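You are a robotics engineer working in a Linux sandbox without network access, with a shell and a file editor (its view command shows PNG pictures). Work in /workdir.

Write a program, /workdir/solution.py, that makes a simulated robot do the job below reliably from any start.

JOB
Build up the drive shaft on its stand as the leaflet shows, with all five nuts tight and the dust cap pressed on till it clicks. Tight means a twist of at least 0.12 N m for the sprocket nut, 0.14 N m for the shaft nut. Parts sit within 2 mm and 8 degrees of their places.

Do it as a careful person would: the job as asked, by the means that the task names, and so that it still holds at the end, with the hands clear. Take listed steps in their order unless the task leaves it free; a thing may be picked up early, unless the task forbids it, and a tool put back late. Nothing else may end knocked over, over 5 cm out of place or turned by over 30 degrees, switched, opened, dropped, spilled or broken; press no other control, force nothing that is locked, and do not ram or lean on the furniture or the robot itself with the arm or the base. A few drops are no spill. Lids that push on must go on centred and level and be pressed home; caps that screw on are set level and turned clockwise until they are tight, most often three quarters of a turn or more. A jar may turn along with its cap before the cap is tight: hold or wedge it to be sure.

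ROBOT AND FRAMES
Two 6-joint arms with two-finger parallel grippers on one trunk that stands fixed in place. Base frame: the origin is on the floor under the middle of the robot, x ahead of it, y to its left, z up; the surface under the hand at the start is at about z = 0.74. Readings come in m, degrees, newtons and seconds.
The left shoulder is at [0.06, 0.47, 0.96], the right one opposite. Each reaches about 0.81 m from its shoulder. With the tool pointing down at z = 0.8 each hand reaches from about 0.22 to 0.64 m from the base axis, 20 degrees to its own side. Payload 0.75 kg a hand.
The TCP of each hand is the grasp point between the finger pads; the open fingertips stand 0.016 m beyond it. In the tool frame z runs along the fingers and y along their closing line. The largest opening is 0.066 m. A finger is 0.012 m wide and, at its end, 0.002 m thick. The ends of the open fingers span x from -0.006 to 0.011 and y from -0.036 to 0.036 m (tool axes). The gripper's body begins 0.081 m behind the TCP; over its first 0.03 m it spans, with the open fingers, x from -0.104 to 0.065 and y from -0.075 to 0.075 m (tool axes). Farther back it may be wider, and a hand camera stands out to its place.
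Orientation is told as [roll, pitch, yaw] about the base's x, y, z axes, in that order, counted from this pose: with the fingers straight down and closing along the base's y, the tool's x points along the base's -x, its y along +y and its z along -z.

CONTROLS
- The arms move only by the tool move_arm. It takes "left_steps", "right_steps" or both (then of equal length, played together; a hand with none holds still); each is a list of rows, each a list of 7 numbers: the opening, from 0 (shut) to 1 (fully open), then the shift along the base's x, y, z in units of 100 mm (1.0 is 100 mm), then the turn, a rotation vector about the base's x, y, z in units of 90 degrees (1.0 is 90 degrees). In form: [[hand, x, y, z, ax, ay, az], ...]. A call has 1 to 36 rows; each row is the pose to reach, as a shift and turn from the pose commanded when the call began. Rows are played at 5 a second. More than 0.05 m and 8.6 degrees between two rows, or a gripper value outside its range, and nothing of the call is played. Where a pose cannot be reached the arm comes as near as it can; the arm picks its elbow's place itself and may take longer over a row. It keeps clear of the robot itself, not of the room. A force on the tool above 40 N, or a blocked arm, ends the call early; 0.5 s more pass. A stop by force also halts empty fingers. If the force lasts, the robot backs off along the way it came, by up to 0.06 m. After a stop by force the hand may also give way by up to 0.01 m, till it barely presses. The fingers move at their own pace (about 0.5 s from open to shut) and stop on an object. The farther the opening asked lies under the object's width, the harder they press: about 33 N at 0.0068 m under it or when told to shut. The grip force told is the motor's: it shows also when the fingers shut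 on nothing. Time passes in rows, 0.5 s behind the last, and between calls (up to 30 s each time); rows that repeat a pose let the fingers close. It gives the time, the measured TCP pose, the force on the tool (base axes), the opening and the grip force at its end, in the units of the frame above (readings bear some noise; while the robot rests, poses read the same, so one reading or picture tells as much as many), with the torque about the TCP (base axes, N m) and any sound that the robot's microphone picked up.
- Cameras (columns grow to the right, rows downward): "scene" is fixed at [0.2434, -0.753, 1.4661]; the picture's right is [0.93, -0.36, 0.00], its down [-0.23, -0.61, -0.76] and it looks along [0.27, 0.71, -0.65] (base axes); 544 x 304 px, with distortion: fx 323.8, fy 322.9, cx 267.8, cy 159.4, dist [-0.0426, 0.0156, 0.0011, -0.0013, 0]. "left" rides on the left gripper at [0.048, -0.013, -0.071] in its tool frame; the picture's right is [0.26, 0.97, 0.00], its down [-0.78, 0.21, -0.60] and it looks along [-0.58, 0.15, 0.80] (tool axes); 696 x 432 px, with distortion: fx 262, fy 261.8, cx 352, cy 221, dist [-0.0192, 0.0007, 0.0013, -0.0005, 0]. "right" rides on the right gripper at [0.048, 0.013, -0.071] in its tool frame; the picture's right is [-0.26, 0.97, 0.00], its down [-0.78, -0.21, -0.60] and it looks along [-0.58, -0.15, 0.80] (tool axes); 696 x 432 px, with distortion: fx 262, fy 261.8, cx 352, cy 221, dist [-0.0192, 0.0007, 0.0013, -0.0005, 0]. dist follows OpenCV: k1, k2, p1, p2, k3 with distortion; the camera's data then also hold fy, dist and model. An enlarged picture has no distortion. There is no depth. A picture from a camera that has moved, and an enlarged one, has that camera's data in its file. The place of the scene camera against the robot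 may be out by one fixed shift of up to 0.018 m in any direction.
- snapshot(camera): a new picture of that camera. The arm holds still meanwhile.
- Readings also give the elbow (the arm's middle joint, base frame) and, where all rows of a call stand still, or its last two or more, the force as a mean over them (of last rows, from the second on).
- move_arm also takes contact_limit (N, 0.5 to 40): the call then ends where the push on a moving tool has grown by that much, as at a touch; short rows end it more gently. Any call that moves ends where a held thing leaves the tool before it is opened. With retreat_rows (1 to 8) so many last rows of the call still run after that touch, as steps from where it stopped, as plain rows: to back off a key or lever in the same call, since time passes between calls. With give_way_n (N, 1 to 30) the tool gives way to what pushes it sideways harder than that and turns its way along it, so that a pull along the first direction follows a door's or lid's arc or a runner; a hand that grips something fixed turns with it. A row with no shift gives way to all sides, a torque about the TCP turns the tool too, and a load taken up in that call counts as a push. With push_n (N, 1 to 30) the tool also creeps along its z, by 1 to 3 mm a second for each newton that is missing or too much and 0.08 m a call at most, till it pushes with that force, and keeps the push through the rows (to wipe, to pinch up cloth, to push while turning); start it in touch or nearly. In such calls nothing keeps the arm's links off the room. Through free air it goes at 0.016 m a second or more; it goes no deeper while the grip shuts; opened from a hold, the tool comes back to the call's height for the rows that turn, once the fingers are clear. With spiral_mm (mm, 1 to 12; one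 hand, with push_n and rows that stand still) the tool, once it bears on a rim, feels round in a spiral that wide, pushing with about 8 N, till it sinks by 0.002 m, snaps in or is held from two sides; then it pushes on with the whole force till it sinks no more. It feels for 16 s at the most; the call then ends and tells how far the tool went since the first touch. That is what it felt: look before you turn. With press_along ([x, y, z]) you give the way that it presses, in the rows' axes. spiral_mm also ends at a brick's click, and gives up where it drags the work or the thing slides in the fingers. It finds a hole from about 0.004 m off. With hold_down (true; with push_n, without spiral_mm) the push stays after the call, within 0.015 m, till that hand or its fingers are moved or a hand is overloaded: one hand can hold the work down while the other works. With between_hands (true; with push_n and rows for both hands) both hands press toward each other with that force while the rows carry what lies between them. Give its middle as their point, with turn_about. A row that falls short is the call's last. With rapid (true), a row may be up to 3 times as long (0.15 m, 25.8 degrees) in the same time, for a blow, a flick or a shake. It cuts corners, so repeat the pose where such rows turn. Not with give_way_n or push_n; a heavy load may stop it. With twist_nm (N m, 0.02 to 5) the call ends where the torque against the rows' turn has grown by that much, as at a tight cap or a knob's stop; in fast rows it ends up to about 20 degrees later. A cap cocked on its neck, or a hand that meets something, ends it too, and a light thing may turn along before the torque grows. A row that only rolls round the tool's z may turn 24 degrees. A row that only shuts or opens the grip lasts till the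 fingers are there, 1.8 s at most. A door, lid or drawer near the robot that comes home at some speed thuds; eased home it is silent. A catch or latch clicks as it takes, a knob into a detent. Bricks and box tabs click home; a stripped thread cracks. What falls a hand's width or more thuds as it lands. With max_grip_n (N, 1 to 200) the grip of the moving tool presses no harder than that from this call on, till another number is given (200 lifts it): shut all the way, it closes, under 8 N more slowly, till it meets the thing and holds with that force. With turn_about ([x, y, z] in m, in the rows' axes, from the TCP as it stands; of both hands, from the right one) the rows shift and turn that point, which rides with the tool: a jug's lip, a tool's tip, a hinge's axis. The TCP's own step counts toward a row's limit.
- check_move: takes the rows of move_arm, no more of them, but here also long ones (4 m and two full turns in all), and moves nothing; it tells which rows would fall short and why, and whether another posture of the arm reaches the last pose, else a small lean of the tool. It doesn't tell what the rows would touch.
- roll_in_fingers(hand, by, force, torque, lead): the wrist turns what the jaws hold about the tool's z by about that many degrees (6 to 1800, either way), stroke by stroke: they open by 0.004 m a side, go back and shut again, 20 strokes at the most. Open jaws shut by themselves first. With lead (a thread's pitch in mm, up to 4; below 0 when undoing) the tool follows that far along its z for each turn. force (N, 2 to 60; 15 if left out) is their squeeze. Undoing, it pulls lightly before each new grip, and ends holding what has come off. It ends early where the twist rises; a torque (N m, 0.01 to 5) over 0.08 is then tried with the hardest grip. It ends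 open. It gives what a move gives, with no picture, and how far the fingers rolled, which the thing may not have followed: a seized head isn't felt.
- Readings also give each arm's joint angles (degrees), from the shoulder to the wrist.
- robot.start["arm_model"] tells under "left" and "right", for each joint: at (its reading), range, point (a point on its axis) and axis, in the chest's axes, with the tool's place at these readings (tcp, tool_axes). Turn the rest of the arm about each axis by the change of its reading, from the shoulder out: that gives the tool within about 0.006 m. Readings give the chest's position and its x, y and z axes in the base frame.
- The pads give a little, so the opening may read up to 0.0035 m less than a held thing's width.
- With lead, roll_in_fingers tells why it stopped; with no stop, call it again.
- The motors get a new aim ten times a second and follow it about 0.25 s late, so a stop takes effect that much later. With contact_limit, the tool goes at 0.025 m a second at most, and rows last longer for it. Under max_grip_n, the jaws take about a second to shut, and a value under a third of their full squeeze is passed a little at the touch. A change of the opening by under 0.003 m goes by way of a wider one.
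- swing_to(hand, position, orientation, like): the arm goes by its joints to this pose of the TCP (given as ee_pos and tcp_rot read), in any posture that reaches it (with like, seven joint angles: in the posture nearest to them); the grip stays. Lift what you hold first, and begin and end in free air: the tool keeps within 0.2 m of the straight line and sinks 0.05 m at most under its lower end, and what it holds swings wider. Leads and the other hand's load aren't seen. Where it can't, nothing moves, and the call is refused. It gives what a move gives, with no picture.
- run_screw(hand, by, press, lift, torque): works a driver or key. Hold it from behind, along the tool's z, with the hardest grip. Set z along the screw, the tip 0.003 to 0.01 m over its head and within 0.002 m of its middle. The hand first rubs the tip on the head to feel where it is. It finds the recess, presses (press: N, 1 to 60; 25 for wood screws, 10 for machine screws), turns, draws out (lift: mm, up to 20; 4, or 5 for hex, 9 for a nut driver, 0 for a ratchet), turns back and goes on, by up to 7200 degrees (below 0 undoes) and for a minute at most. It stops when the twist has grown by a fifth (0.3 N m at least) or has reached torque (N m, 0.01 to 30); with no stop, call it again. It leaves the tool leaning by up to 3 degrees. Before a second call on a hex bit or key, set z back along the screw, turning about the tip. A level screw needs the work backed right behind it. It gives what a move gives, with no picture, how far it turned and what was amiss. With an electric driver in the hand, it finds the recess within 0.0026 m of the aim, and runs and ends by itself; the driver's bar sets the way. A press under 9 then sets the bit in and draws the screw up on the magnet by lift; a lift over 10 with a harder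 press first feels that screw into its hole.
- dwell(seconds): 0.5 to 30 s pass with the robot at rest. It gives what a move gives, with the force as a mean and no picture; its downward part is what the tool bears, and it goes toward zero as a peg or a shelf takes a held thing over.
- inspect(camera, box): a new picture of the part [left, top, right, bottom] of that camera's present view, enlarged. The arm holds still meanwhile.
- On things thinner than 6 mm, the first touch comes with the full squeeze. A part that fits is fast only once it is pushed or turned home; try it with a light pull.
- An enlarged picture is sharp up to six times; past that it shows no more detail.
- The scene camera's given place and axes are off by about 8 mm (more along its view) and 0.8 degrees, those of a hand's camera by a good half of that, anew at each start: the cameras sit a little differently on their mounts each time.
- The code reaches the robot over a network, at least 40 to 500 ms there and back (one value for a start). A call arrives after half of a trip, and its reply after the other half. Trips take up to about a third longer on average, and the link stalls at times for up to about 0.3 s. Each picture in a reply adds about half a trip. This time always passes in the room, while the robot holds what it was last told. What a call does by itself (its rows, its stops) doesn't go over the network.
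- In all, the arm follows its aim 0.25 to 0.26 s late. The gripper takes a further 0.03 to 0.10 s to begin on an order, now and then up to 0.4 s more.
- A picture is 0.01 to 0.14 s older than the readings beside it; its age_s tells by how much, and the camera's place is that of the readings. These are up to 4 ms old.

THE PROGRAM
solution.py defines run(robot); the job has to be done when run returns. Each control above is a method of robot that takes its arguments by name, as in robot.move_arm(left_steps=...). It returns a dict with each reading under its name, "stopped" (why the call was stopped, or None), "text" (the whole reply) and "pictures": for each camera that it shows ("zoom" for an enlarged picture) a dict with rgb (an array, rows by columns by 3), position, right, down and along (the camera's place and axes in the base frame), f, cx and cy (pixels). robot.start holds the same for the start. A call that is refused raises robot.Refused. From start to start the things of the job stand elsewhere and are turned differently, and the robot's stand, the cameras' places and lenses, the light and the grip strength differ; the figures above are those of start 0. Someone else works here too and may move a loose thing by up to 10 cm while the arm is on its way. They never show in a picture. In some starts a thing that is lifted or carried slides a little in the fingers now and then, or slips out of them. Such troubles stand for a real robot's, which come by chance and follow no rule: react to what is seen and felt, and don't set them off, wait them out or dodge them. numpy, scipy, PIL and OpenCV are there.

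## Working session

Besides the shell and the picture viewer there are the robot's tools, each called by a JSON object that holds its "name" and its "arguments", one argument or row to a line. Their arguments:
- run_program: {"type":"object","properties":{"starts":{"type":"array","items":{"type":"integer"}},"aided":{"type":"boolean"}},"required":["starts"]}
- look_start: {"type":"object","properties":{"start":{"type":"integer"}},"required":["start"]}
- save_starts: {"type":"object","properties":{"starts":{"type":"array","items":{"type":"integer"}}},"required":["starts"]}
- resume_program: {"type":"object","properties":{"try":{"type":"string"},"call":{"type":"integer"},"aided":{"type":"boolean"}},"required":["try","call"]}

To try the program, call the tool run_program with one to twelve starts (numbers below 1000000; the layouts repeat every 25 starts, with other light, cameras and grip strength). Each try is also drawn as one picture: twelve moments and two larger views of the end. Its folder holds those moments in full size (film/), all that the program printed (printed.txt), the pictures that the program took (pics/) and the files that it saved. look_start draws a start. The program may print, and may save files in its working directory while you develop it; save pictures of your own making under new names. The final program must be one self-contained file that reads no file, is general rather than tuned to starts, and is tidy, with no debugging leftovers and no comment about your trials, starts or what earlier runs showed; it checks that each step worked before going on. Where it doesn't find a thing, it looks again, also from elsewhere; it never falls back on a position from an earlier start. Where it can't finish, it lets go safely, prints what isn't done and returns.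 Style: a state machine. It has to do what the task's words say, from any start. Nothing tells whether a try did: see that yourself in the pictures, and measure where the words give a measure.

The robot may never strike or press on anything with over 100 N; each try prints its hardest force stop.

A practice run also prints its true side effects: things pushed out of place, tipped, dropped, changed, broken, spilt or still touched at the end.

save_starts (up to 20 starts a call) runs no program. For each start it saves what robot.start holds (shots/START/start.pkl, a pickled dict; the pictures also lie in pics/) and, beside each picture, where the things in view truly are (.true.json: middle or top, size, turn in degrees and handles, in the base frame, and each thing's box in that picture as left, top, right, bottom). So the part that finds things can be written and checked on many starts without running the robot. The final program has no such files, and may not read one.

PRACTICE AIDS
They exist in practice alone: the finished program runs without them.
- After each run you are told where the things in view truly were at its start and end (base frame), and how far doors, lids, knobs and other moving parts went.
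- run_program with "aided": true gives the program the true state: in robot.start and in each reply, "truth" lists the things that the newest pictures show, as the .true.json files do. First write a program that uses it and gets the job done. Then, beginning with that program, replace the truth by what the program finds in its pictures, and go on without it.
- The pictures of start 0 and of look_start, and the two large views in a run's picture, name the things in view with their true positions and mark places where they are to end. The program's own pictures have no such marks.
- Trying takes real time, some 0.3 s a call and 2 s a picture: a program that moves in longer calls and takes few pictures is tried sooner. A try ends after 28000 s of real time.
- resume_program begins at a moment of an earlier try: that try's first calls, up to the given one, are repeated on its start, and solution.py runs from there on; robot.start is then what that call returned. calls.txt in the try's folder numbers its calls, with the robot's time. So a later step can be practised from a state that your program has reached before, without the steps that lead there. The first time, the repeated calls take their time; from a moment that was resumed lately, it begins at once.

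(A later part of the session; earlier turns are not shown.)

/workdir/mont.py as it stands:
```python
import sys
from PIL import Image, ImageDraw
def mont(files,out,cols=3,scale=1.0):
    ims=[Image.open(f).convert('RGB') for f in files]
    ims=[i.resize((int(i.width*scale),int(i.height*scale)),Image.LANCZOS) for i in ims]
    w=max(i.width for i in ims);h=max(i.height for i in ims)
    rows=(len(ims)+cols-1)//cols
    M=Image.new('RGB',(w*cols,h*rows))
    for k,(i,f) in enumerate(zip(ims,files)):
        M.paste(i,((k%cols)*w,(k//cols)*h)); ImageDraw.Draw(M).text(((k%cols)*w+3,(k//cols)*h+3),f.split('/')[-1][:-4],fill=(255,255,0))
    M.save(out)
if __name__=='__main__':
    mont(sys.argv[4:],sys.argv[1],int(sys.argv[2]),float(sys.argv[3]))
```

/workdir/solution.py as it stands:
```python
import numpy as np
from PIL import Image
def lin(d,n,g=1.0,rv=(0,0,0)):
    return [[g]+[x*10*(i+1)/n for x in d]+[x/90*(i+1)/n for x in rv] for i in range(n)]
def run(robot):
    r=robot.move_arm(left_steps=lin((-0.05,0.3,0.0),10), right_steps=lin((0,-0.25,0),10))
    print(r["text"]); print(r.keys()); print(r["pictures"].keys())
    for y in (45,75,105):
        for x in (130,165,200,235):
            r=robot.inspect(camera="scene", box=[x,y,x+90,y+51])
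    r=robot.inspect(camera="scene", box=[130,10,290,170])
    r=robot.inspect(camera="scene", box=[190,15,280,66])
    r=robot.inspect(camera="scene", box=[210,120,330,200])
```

View /tmp/m.png

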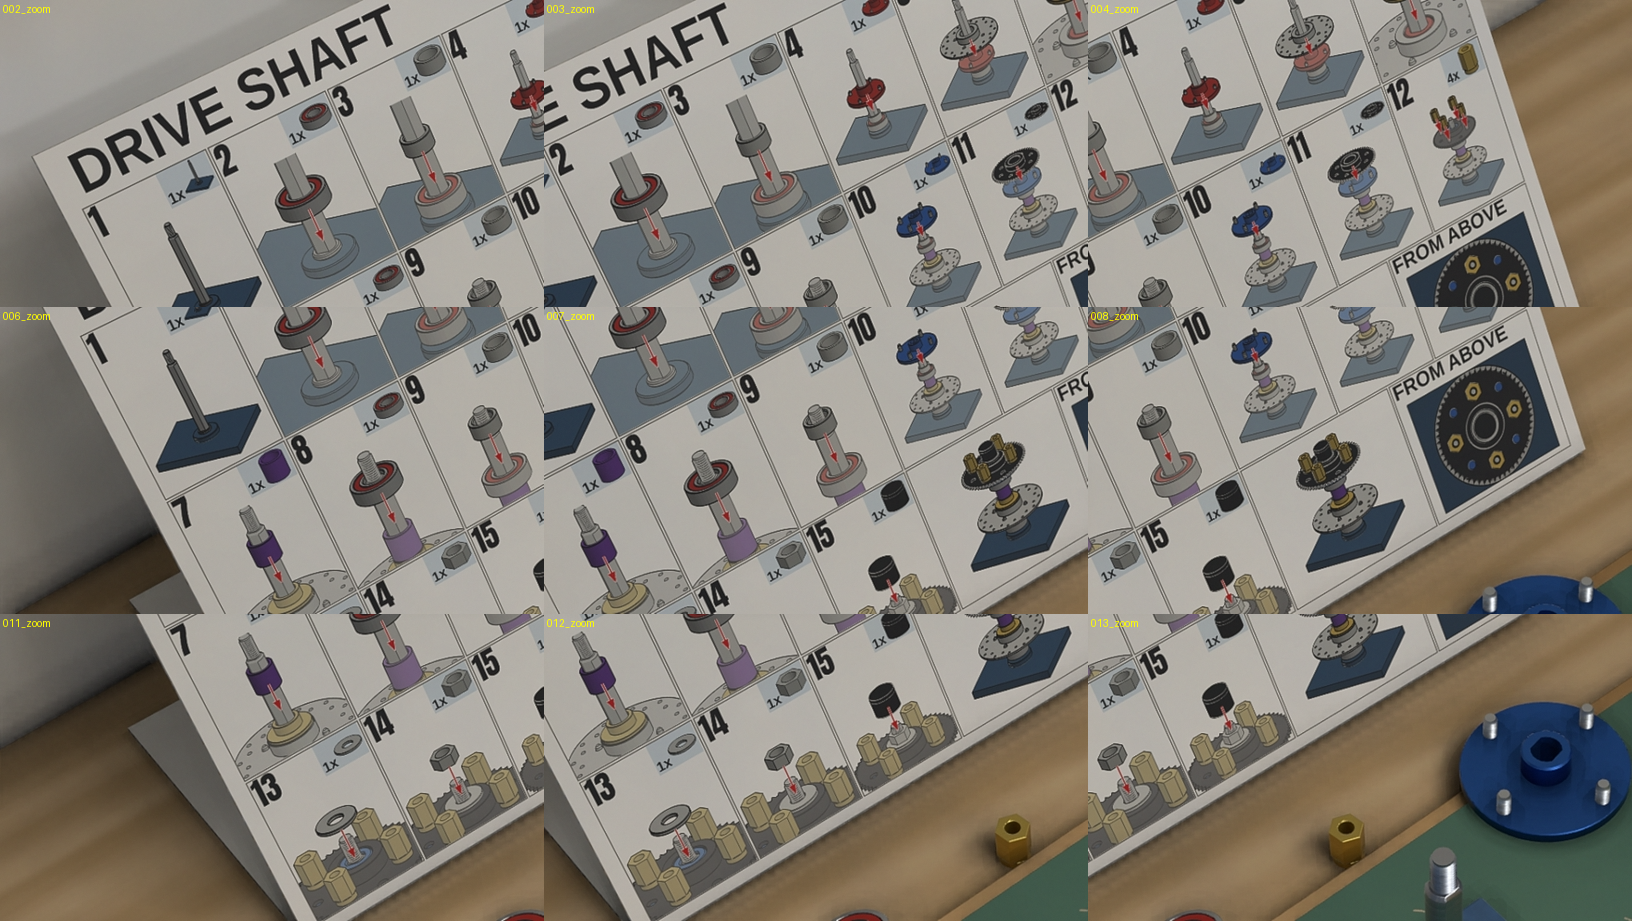

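```bash
cd /workdir; python3 mont.py /tmp/m.png 2 1.5 runs/004_start1/pics/0{05,14,16,17}_zoom.png; python3 mont.py /tmp/m2.png 3 1 shots/{0,1,2,3,4,5,6,7,8,9,10,11}/pics/000_scene.png
```

```text
(no output)
```

View /tmp/m.png

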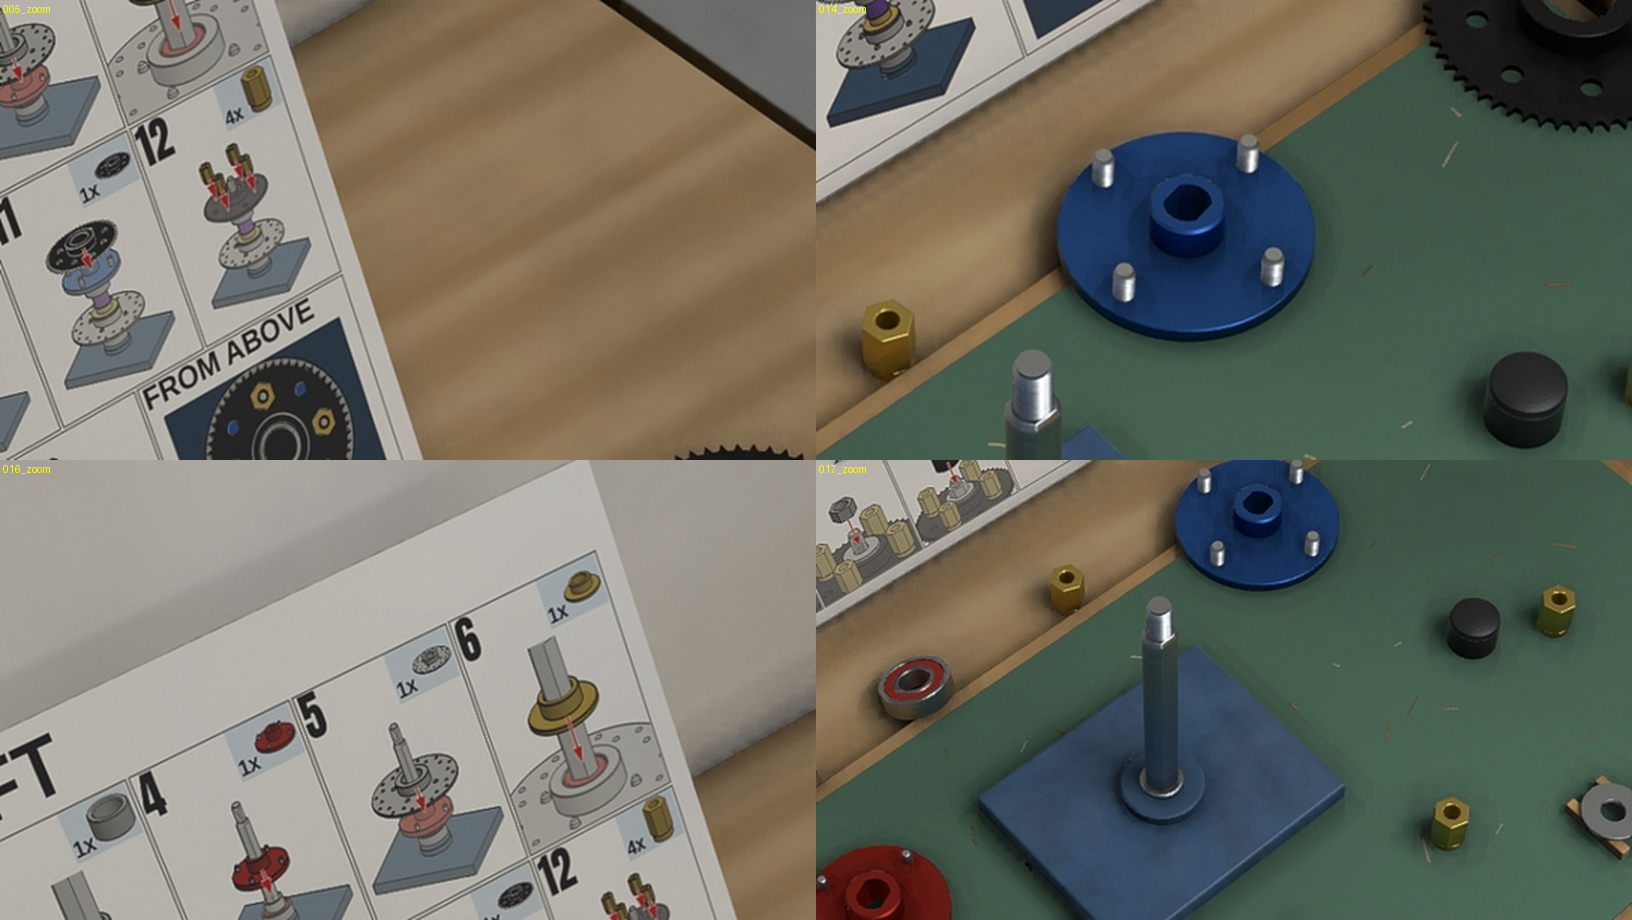

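View /tmp/m2.png

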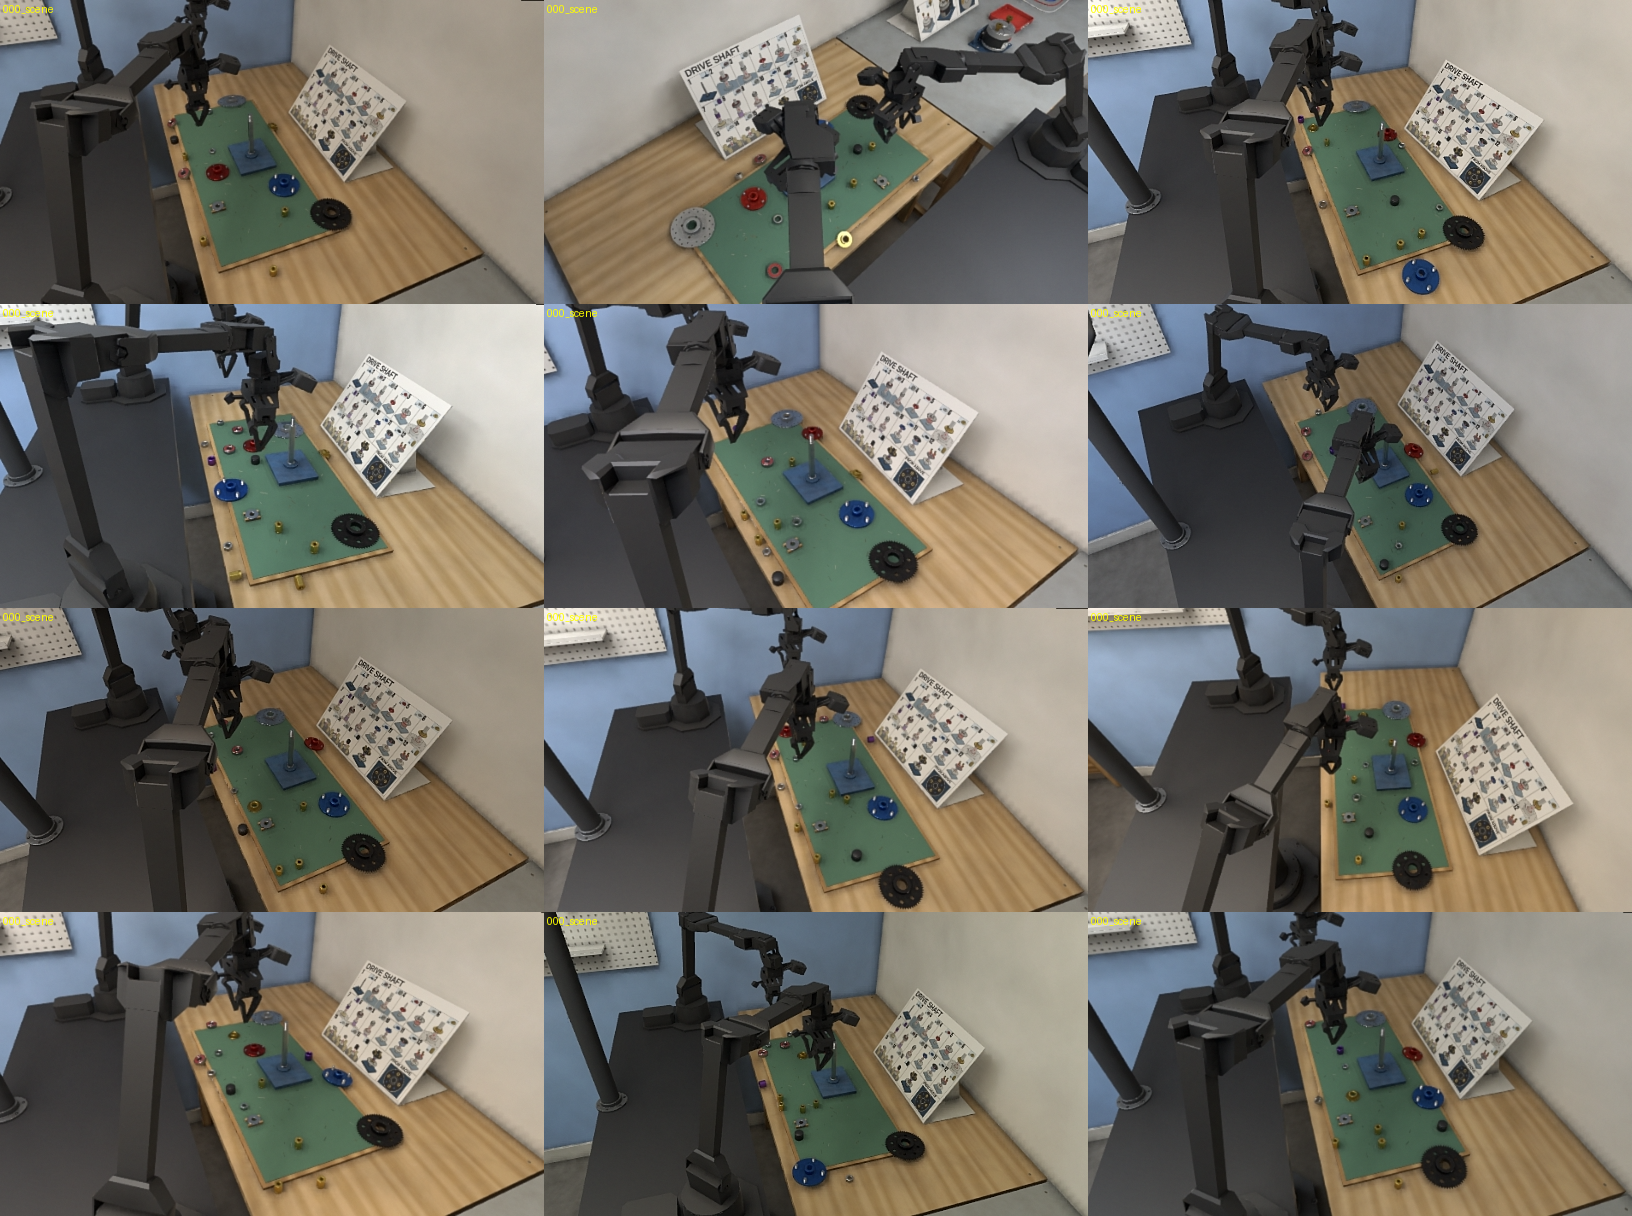

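```bash
cd /workdir; python3 - <<'E'
import json,glob,collections
import numpy as np
A=collections.defaultdict(list)
for s in range(12):
    T={}
    for c in ('scene','left','right'):
        d=json.load(open(f'/workdir/shots/{s}/pics/000_{c}.true.json'))
        for t in d['things']:
            T[(t['name'],tuple(t['centre']))]=t
    for k,t in T.items(): A[t['name']].append((s,t))
    print(s,len(T),[ (t['name'],t['centre'],t['tilt']) for t in T.values() if t['tilt']>0])
for n,l in A.items():
    C=np.array([t['centre'] for s,t in l]); print(n,len(l),C.min(0),C.max(0),set(tuple(t['size']) for s,t in l), sorted(t['tilt'] for s,t in l if t['tilt']))
E
```

```text
0 16 [('ball bearing', [0.277, 0.015, 0.752], 21), ('brake disc', [0.543, 0.387, 0.756], 8), ('clamp plate', [0.635, 0.153, 0.755], 27), ('long spacer', [0.393, 0.385, 0.756], 31), ('ball bearing', [0.285, 0.303, 0.755], 30)]
1 16 [('ball bearing', [0.644, 0.163, 0.752], 20), ('short spacer', [0.638, 0.247, 0.752], 39), ('clamp plate', [0.282, 0.149, 0.754], 24), ('shaft nut', [0.283, -0.149, 0.751], 43)]
2 16 [('ball bearing', [0.281, 0.154, 0.753], 23), ('brake disc', [0.547, 0.379, 0.757], 9)]
3 16 [('clamp plate', [0.637, 0.013, 0.754], 25), ('sprocket nut', [0.391, -0.421, 0.749], 91), ('sprocket nut', [0.266, -0.369, 0.749], 91)]
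4 16 [('clamp plate', [0.634, -0.081, 0.755], 27), ('long spacer', [0.413, 0.341, 0.753], 90), ('ball bearing', [0.282, 0.27, 0.754], 25)]
5 16 [('ball bearing', [0.274, 0.183, 0.752], 19), ('red disc hub', [0.638, 0.035, 0.76], 15), ('sprocket nut', [0.654, -0.078, 0.749], 91)]
6 16 [('red disc hub', [0.645, 0.099, 0.759], 13), ('short spacer', [0.281, 0.181, 0.752], 34)]
7 16 [('ball bearing', [0.328, 0.249, 0.753], 21), ('long spacer', [0.71, 0.238, 0.752], 90), ('chain sprocket', [0.535, -0.34, 0.754], 6)]
8 16 [('ball bearing', [0.322, 0.235, 0.752], 17), ('long spacer', [0.397, 0.485, 0.756], 31)]
9 16 [('ball bearing', [0.277, 0.164, 0.752], 20), ('blue sprocket hub', [0.643, -0.072, 0.76], 11)]
10 16 [('brake disc', [0.551, 0.39, 0.756], 8), ('long spacer', [0.261, 0.076, 0.752], 90)]
11 16 [('short spacer', [0.282, -0.061, 0.752], 39), ('red disc hub', [0.639, 0.072, 0.76], 15), ('chain sprocket', [0.546, -0.365, 0.756], 9)]
ball bearing 24 [0.274 0.015 0.746] [0.644 0.417 0.757] {(0.04, 0.04, 0.012)} [17, 19, 20, 20, 21, 21, 23, 25, 30]
short spacer 24 [ 0.267 -0.152  0.746] [0.644 0.369 0.757] {(0.025, 0.025, 0.012)} [34, 39, 39]
red disc hub 12 [ 0.377 -0.018  0.759] [0.673 0.376 0.762] {(0.074, 0.074, 0.022)} [13, 15, 15]
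brake disc 12 [0.543 0.19  0.756] [0.669 0.446 0.758] {(0.118, 0.118, 0.015)} [8, 8, 9]
clamp plate 12 [ 0.282 -0.083  0.754] [0.637 0.418 0.757] {(0.044, 0.044, 0.012)} [24, 25, 27, 27]
long spacer 12 [0.261 0.048 0.751] [0.71  0.485 0.762] {(0.025, 0.025, 0.022)} [31, 31, 90, 90, 90]
blue sprocket hub 12 [ 0.308 -0.404  0.751] [ 0.643 -0.044  0.762] {(0.094, 0.094, 0.022)} [11]
chain sprocket 12 [ 0.522 -0.373  0.754] [ 0.629 -0.239  0.758] {(0.114, 0.114, 0.015)} [6, 9]
shaft washer 12 [ 0.34  -0.209  0.76 ] [ 0.39  -0.059  0.76 ] {(0.034, 0.034, 0.003)} []
sprocket nut 48 [ 0.266 -0.421  0.749] [0.654 0.247 0.763] {(0.018, 0.02, 0.025)} [91, 91, 91]
shaft nut 12 [ 0.265 -0.393  0.745] [0.592 0.151 0.756] {(0.019, 0.022, 0.01)} [43]
```

```bash
cd /workdir; pip list 2>/dev/null | head -50; python3 -c "import cv2,scipy,numpy;print(cv2.__version__,scipy.__version__,numpy.__version__)"; which gcc cc clang; mkdir -p dev; cat > dev/base0.py <<'E'
import numpy as np, time, os, pickle
from scipy.spatial.transform import Rotation as Rot
R0=np.diag([-1.,1,-1])
def rot(rpy): return Rot.from_euler('xyz',rpy,degrees=True).as_matrix()@R0
class Rig:
    def __init__(s,robot):
        s.robot=robot; s.last=robot.start; s.g={'left':1.0,'right':1.0}
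    def pose(s,h): return np.array(s.last[h+'_ee_pos']), rot(s.last[h+'_tcp_rot'])
    def rel(s,h,d,rv=(0,0,0),g=None,step=0.03,hold=0,**kw):
        if g is not None: s.g[h]=g
        d=np.array(d,float); rv=np.degrees(np.array(rv,float))
        n=int(max(1,np.ceil(np.linalg.norm(d)/step),np.ceil(np.linalg.norm(rv)/8)))
        rows=[[s.g[h]]+list(d*10*min(1,(i+1)/n))+list(rv/90*min(1,(i+1)/n)) for i in range(n+hold)]
        s.last=s.robot.move_arm(**{h+'_steps':rows},**kw); return s.last
    def go(s,h,p,R,n=1,**kw):
        for i in range(n):
            p0,Rr=s.pose(h)
            s.rel(h,np.array(p)-p0,Rot.from_matrix(R@Rr.T).as_rotvec(),**kw)
        return s.last
    def show(s,h,tag=''):
        l=s.last; print(tag,l['time_s'],l[h+'_ee_pos'],l[h+'_tcp_rot'],'F',l[h+'_ft_force'],'T',l[h+'_wrist_torque'],'gap',l[h+'_finger_gap'],l[h+'_grasp_force'],l[h+'_joint angles'],l['stopped'])
    def zoom(s,h,P,rad):
        c=s.robot.snapshot(camera=h)['pictures'][h]
        d=np.array(P)-c['position']; z=d@c['along']
        u=c['cx']+c['f']*(d@c['right'])/z; v=c['cy']+c['f']*(d@c['down'])/z; r=c['f']*rad/z
        return s.robot.inspect(camera=h,box=[int(max(0,u-r*1.6)),int(max(0,v-r)),int(min(696,u+r*1.6)),int(min(432,v+r))])
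E
cat dev/base0.py > solution.py; cat >> solution.py <<'E'
def run(robot):
    print(os.getcwd(), os.path.exists('/workdir/mont.py'))
    g=Rig(robot)
    L=[('left',(0.338,0.345,0.757),.04),('left',(0.446,0.25,0.757),.035),('left',(0.545,0.261,0.762),.055),('left',(0.584,0.44,0.758),.075),('left',(0.319,0.237,0.762),.035),('left',(0.282,0.149,0.754),.04),
       ('right',(0.607,-0.052,0.762),.06),('right',(0.591,-0.239,0.758),.075),('right',(0.34,-0.059,0.76),.04),('right',(0.389,0.012,0.763),.035),('right',(0.283,-0.149,0.751),.035)]
    for h,P,rad in L:
        P=np.array(P)
        p,_=g.pose(h)
        g.go(h,[P[0]-0.0,P[1],1.0],rot([0,0,0])); 
        g.go(h,P+[0,0,0.05],rot([0,0,0])); g.show(h,P)
        g.zoom(h,P,rad)
        g.go(h,[P[0],P[1],1.0],rot([0,0,0])); 
        if P[1]==0.149: g.go(h,[0.3,0.45,1.0],rot([0,0,0]))
E
```

```text
4.12.0 1.16.1 2.3.5which: no gcc in (/usr/local/sbin:/usr/local/bin:/usr/sbin:/usr/bin:/sbin:/bin)
which: no cc in (/usr/local/sbin:/usr/local/bin:/usr/sbin:/usr/bin:/sbin:/bin)
which: no clang in (/usr/local/sbin:/usr/local/bin:/usr/sbin:/usr/bin:/sbin:/bin)
```

{"name": "run_program", "arguments": {
  "starts": [1]
}}

```text
start 1: the program ran to its end; ended at 76 s after 56 calls; force stops 0; side effects: none; picture: runs/005_start1/film.png
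truly, at the start (base frame, m): ball bearing middle [0.644, 0.163, 0.752], turned 20.0 degrees; short spacer middle [0.638, 0.247, 0.752], turned -53.0 degrees; red disc hub middle [0.545, 0.261, 0.762], turned -66.0 degrees; brake disc middle [0.584, 0.44, 0.758], turned 42.0 degrees; clamp plate middle [0.282, 0.149, 0.754], turned -166.0 degrees; long spacer middle [0.319, 0.237, 0.762], turned 161.0 degrees; ball bearing middle [0.338, 0.345, 0.757], turned -149.0 degrees; short spacer middle [0.446, 0.25, 0.757], turned 123.0 degrees; blue sprocket hub middle [0.607, -0.052, 0.762], turned 102.0 degrees; chain sprocket middle [0.591, -0.239, 0.758], turned 54.0 degrees; shaft washer middle [0.34, -0.059, 0.76], turned -99.0 degrees; sprocket nut middle [0.641, 0.06, 0.752], turned 99.0 degrees; sprocket nut middle [0.379, 0.11, 0.763], turned -96.0 degrees; sprocket nut middle [0.447, -0.129, 0.763], turned -73.0 degrees; sprocket nut middle [0.389, 0.012, 0.763], turned 102.0 degrees; shaft nut middle [0.283, -0.149, 0.751], turned 35.0 degrees
truly, at the end (base frame, m): ball bearing middle [0.644, 0.163, 0.752], turned 20.0 degrees; short spacer middle [0.638, 0.247, 0.752], turned -53.0 degrees; red disc hub middle [0.545, 0.261, 0.762], turned -66.0 degrees; brake disc middle [0.584, 0.44, 0.758], turned 42.0 degrees; clamp plate middle [0.282, 0.149, 0.754], turned -166.0 degrees; long spacer middle [0.319, 0.237, 0.762], turned 161.0 degrees; ball bearing middle [0.338, 0.345, 0.757], turned -149.0 degrees; short spacer middle [0.446, 0.25, 0.757], turned 123.0 degrees; blue sprocket hub middle [0.607, -0.052, 0.762], turned 102.0 degrees; chain sprocket middle [0.591, -0.239, 0.758], turned 54.0 degrees; shaft washer middle [0.34, -0.059, 0.76],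 turned -99.0 degrees; sprocket nut middle [0.641, 0.06, 0.752], turned 99.0 degrees; sprocket nut middle [0.379, 0.11, 0.763], turned -96.0 degrees; sprocket nut middle [0.447, -0.129, 0.763], turned -73.0 degrees; sprocket nut middle [0.389, 0.012, 0.763], turned 102.0 degrees; shaft nut middle [0.283, -0.149, 0.751], turned 35.0 degrees
/workdir/runs/005_start1 True
[0.338 0.345 0.757] 3.8 [0.3367, 0.3456, 0.8126] [-0.6, -1.0, 0.3] F [1.6, 0.4, 2.8] T [0.0, 0.12, 0.03] gap 0.0659 0.0 [24.1, 9.9, 0.0, 131.0, 0.2, 38.0, 24.2] None
[0.446 0.25  0.757] 10.4 [0.4476, 0.2488, 0.8117] [0.0, -0.3, 0.1] F [1.4, -0.4, 2.1] T [0.06, 0.13, 0.02] gap 0.0659 0.1 [29.8, 30.4, 0.0, 95.7, -0.2, 53.7, 29.9] None
[0.545 0.261 0.762] 16.9 [0.5451, 0.2603, 0.8162] [-0.4, -0.2, -0.1] F [2.2, -0.8, 1.9] T [0.04, 0.16, -0.04] gap 0.0659 0.0 [23.3, 44.1, 0.0, 69.0, 0.3, 66.6, 23.0] None
[0.584 0.44  0.758] 24.1 [0.5816, 0.4409, 0.8094] [-0.3, -0.1, 0.0] F [-5.0, 0.8, 0.5] T [-0.01, -0.16, 0.03] gap 0.0659 0.0 [3.1, 43.7, 0.0, 71.3, 0.3, 65.0, 2.9] None
[0.319 0.237 0.762] 32.2 [0.3169, 0.2373, 0.82] [-0.4, -0.9, 0.1] F [1.0, -0.7, 2.2] T [0.12, 0.05, -0.06] gap 0.0659 0.1 [42.3, 14.8, 0.0, 121.0, -0.4, 43.2, 42.6] None
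[0.282 0.149 0.754] 38.6 [0.283, 0.1467, 0.808] [-0.5, -0.3, 0.0] F [1.0, -2.0, 2.3] T [0.12, 0.02, 0.0] gap 0.0659 0.1 [55.4, 23.0, 0.0, 110.2, 0.0, 46.2, 55.3] None
[ 0.607 -0.052  0.762] 46.8 [0.4238, -0.0485, 0.9943] [-0.5, 0.3, 0.2] F [-2.7, -2.4, -0.1] T [0.11, -0.11, 0.0] gap 0.0659 0.1 [49.2, 55.0, 0.0, 13.4, -0.1, 112.3, 49.0] None
[ 0.591 -0.239  0.758] 52.7 [0.5868, -0.2382, 0.8109] [0.4, -0.2, 0.1] F [0.9, -0.2, 2.6] T [-0.09, 0.16, -0.02] gap 0.0659 0.1 [23.7, 56.1, 0.0, 46.9, 0.3, 76.7, 23.4] None
[ 0.34  -0.059  0.76 ] 59.9 [0.3414, -0.059, 0.8307] [1.5, -1.4, -0.5] F [1.3, 1.4, 2.1] T [-0.11, 0.13, -0.02] gap 0.0659 0.0 [55.7, 36.0, 0.0, 81.4, -0.3, 60.6, 56.4] None
[0.389 0.012 0.763] 66.1 [0.3869, 0.0088, 0.8141] [0.2, 0.0, -0.2] F [-3.4, -4.9, 1.7] T [-0.1, 0.13, -0.01] gap 0.0659 0.1 [55.6, 57.4, 0.0, 43.6, 0.1, 78.8, 55.8] None
[ 0.283 -0.149  0.751] 72.9 [0.2825, -0.1514, 0.81] [0.7, -0.5, 0.0] F [1.2, 1.0, 2.7] T [-0.1, 0.12, -0.04] gap 0.0659 0.0 [55.1, 22.0, 0.0, 111.4, 0.0, 45.8, 55.0] None
```

```bash
cd /workdir; ls runs/005_start1/pics/*.png | tr '\n' ' '; F=(runs/005_start1/pics/*zoom.png); python3 mont.py /tmp/m.png 3 0.85 ${F[@]:0:6};  python3 mont.py /tmp/m2.png 3 0.85 ${F[@]:6:6}
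```

```text
runs/005_start1/pics/000_left.png runs/005_start1/pics/000_right.png runs/005_start1/pics/000_scene.png runs/005_start1/pics/003_left.png runs/005_start1/pics/004_zoom.png runs/005_start1/pics/009_left.png runs/005_start1/pics/010_zoom.png runs/005_start1/pics/015_left.png runs/005_start1/pics/016_zoom.png runs/005_start1/pics/021_left.png runs/005_start1/pics/022_zoom.png runs/005_start1/pics/028_left.png runs/005_start1/pics/029_zoom.png runs/005_start1/pics/034_left.png runs/005_start1/pics/035_zoom.png runs/005_start1/pics/041_right.png runs/005_start1/pics/042_zoom.png runs/005_start1/pics/047_right.png runs/005_start1/pics/048_zoom.png runs/005_start1/pics/053_right.png runs/005_start1/pics/054_zoom.png runs/005_start1/pics/059_right.png runs/005_start1/pics/060_zoom.png runs/005_start1/pics/065_right.png runs/005_start1/pics/066_zoom.png 
```

View /tmp/m.png

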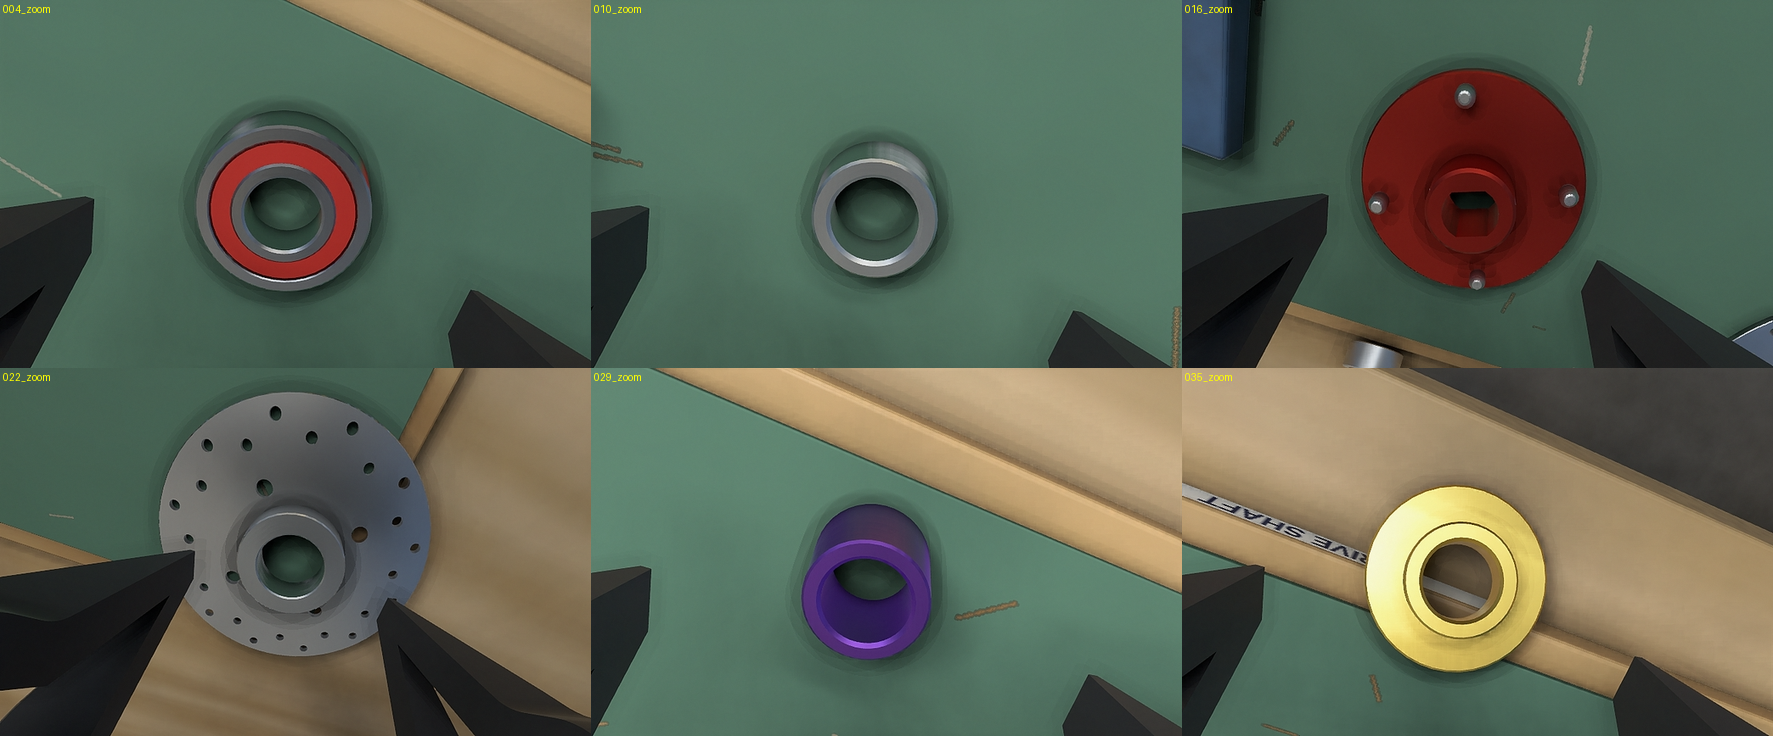

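View /tmp/m2.png

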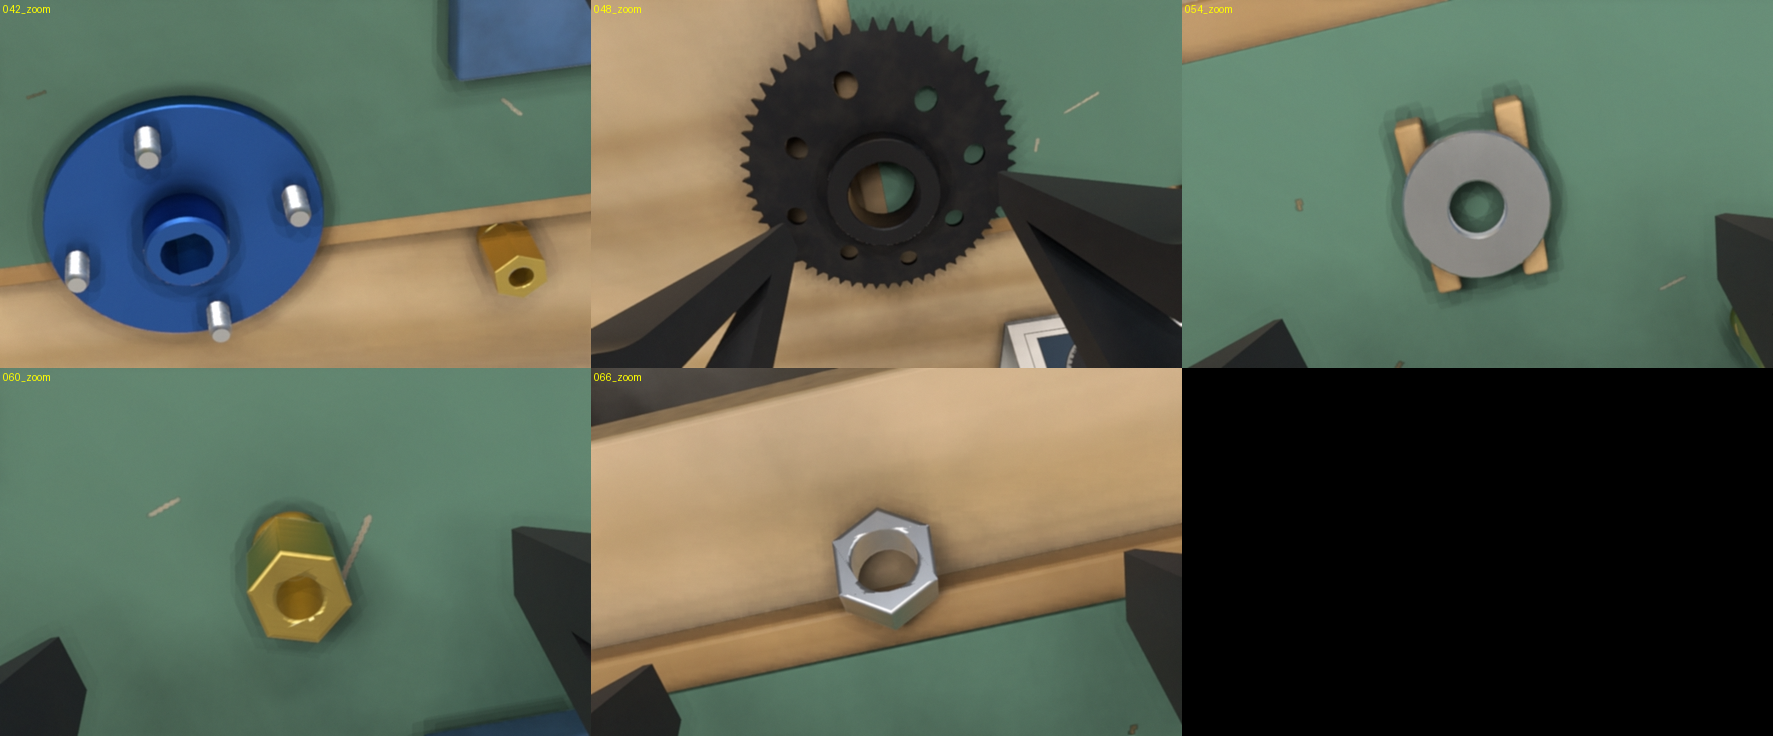

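```bash
cd /workdir; cat > /tmp/a.py <<'E'
import json,pickle,numpy as np,cv2
from PIL import Image,ImageDraw
def proj(c,P):
    d=P-c['position']; x=d@c['right']/(d@c['along']); y=d@c['down']/(d@c['along'])
    k=c.get('dist',[0]*5); r2=x*x+y*y; g=1+k[0]*r2+k[1]*r2*r2
    return np.stack([c['cx']+c['f']*(x*g+2*k[2]*x*y+k[3]*(r2+2*x*x)),c['cy']+c.get('fy',c['f'])*(y*g+k[2]*(r2+2*y*y)+2*k[3]*x*y)],-1)
ims=[]
for s in range(12):
    S=pickle.load(open(f'shots/{s}/start.pkl','rb')); c=S['pictures']['scene']
    X,Y=np.meshgrid(np.arange(0.8,0.2,-0.002),np.arange(0.55,-0.55,-0.002),indexing='ij')
    uv=proj(c,np.stack([X,Y,X*0+0.755],-1)).astype(np.float32)
    im=cv2.remap(c['rgb'],uv[...,0],uv[...,1],cv2.INTER_CUBIC)
    for sy in (0.47,-0.47):
        cv2.circle(im,(int((0.55-sy)/0.002),int((0.8-0.06)/0.002)),int(0.585/0.002),(255,255,0),1)
    for x in (0.4,0.5,0.6):
        for y in (-0.1,0,0.1): cv2.circle(im,(int((0.55-y)/0.002),int((0.8-x)/0.002)),1,(255,0,255),1)
    cv2.putText(im,str(s),(5,20),0,0.7,(255,255,255))
    ims.append(im)
Image.fromarray(np.vstack([np.hstack(ims[i:i+3]) for i in range(0,12,3)])).save('/tmp/m.png')
E
python3 /tmp/a.py
```

```text
(no output)
```

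View /tmp/m.png

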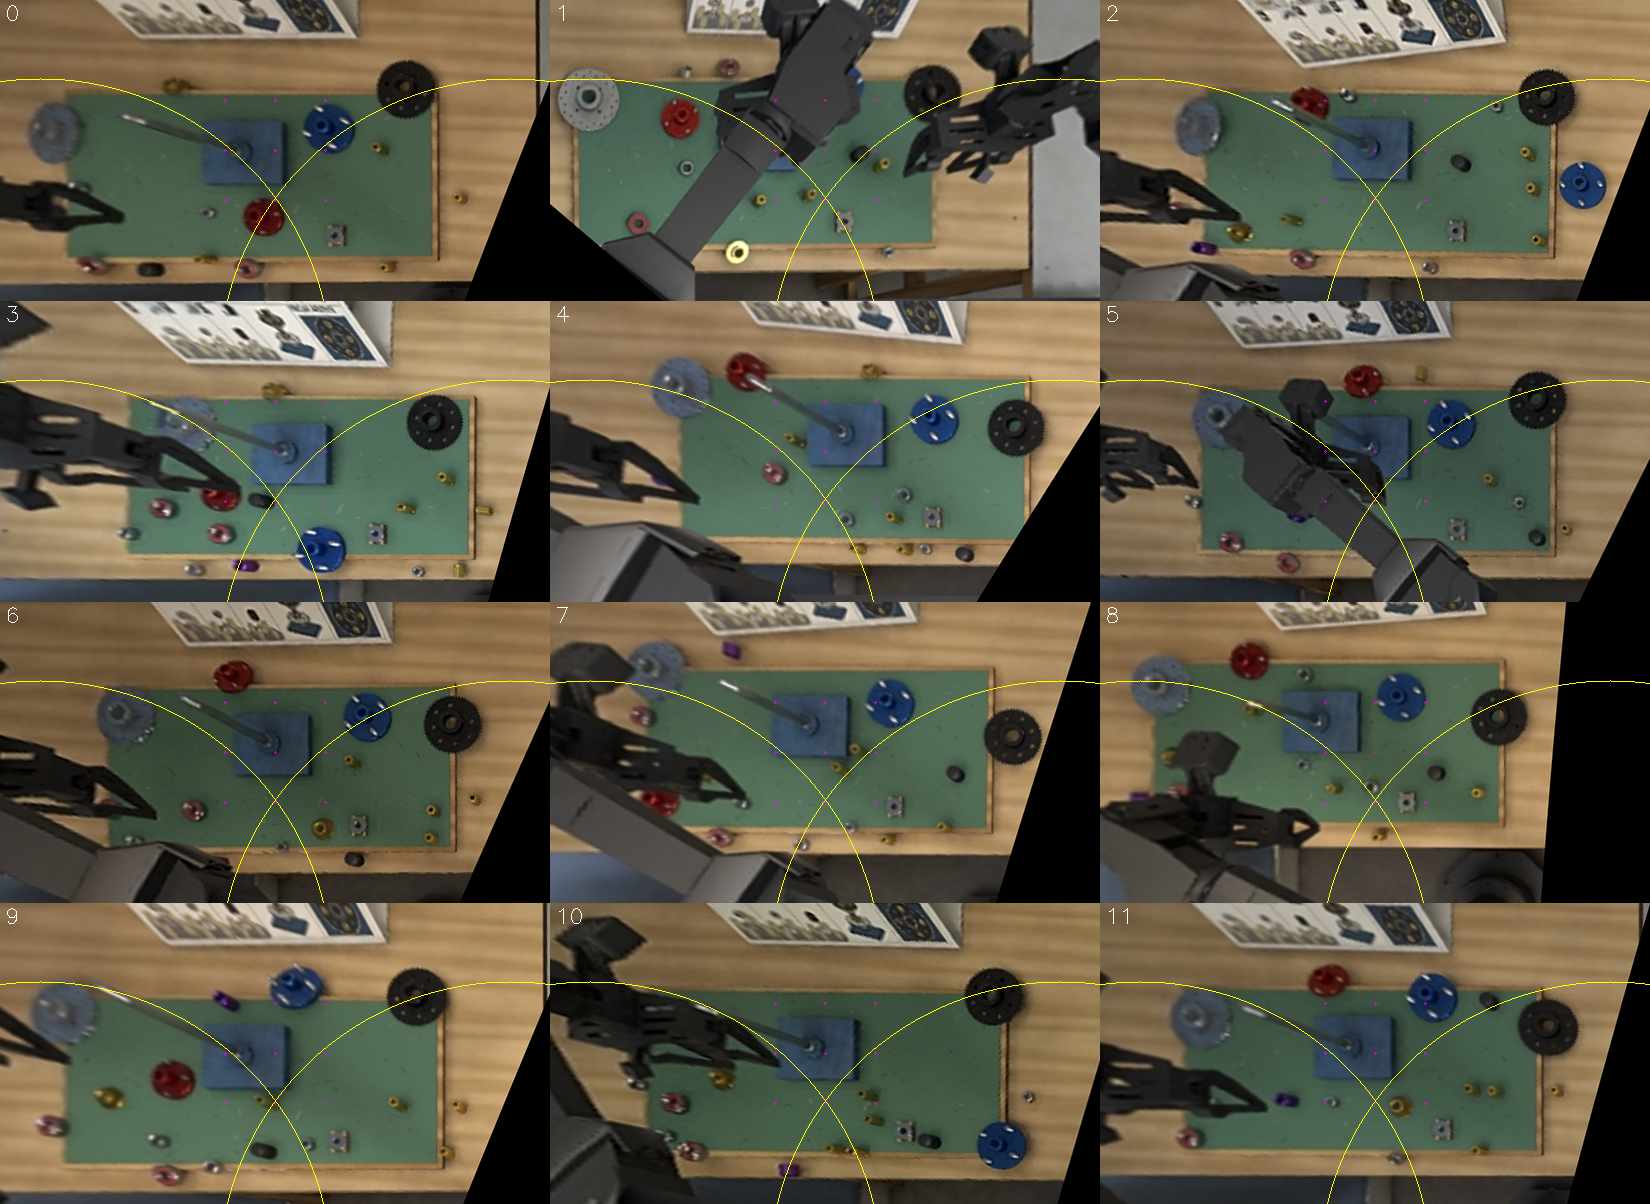

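```bash
cd /workdir; cat >> dev/base0.py <<'E'
SH={'left':np.array([0.06,0.47,0.96]),'right':np.array([0.06,-0.47,0.96])}
def trot(az,tilt,roll=0):
    return Rot.from_euler('z',az,degrees=True).as_matrix()@Rot.from_euler('y',-tilt,degrees=True).as_matrix()@Rot.from_euler('z',roll,degrees=True).as_matrix()@R0
def azim(h,P): return np.degrees(np.arctan2(P[1]-SH[h][1],P[0]-SH[h][0]))
def zoomat(robot,c,h,P,z):
    d=np.array(P)-c['position']; zz=d@c['along']
    u=c['cx']+c['f']*(d@c['right'])/zz; v=c['cy']+c['f']*(d@c['down'])/zz
    H,W=c['rgb'].shape[:2]; w=W/z/2; hh=H/z/2
    u=np.clip(u,w,W-w); v=np.clip(v,hh,H-hh)
    return robot.inspect(camera=h,box=[int(u-w),int(v-hh),int(u+w),int(v+hh)])
E
cat dev/base0.py > solution.py; cat >> solution.py <<'E'
def run(robot):
    g=Rig(robot)
    S=np.array([0.5,0.1,0.92])
    g.go('right',[0.33,-0.12,1.03],trot(50,0)); 
    h='left'; a=azim(h,S); u=np.array([np.cos(np.radians(a)),np.sin(np.radians(a)),0])
    for p,t in ((S-0.15*u+[0,0,0.06],0),(S-0.08*u+[0,0,0.04],10),(S+[0,0,0.06],35),(S+[0,0,0.04],42)):
        g.go(h,p,trot(a,t),n=2); g.show(h)
        c=robot.snapshot(camera=h)['pictures'][h]
        zoomat(robot,c,h,S-[0,0,0.02],2.5)
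        c=robot.snapshot(camera='right')['pictures']['right']
        zoomat(robot,c,'right',S,3)
    zoomat(robot,c,'right',S-[0,0,0.15],2.5)
    # gripper from the side
    g.go('left',[0.42,0.12,1.0],trot(-40,0),n=2); g.show('left')
    g.go('right',[0.30,-0.06,1.05],trot(52,55),n=2); g.show('right')
    c=robot.snapshot(camera='right')['pictures']['right']
    zoomat(robot,c,'right',[0.42,0.12,1.03],2.5)
    g.go('left',[0.42,0.12,1.0],trot(50,0),n=2); g.show('left')
    c=robot.snapshot(camera='right')['pictures']['right']
    zoomat(robot,c,'right',[0.42,0.12,1.03],2.5)
    g.rel('left',[0,0,0],g=0.3,hold=3); g.show('left')
    c=robot.snapshot(camera='right')['pictures']['right']
    zoomat(robot,c,'right',[0.42,0.12,1.03],2.5)
    c=robot.snapshot(camera='left')['pictures']['left']
    zoomat(robot,c,'left',[0.42,0.12,0.99],3)
E
```

```text
(no output)
```

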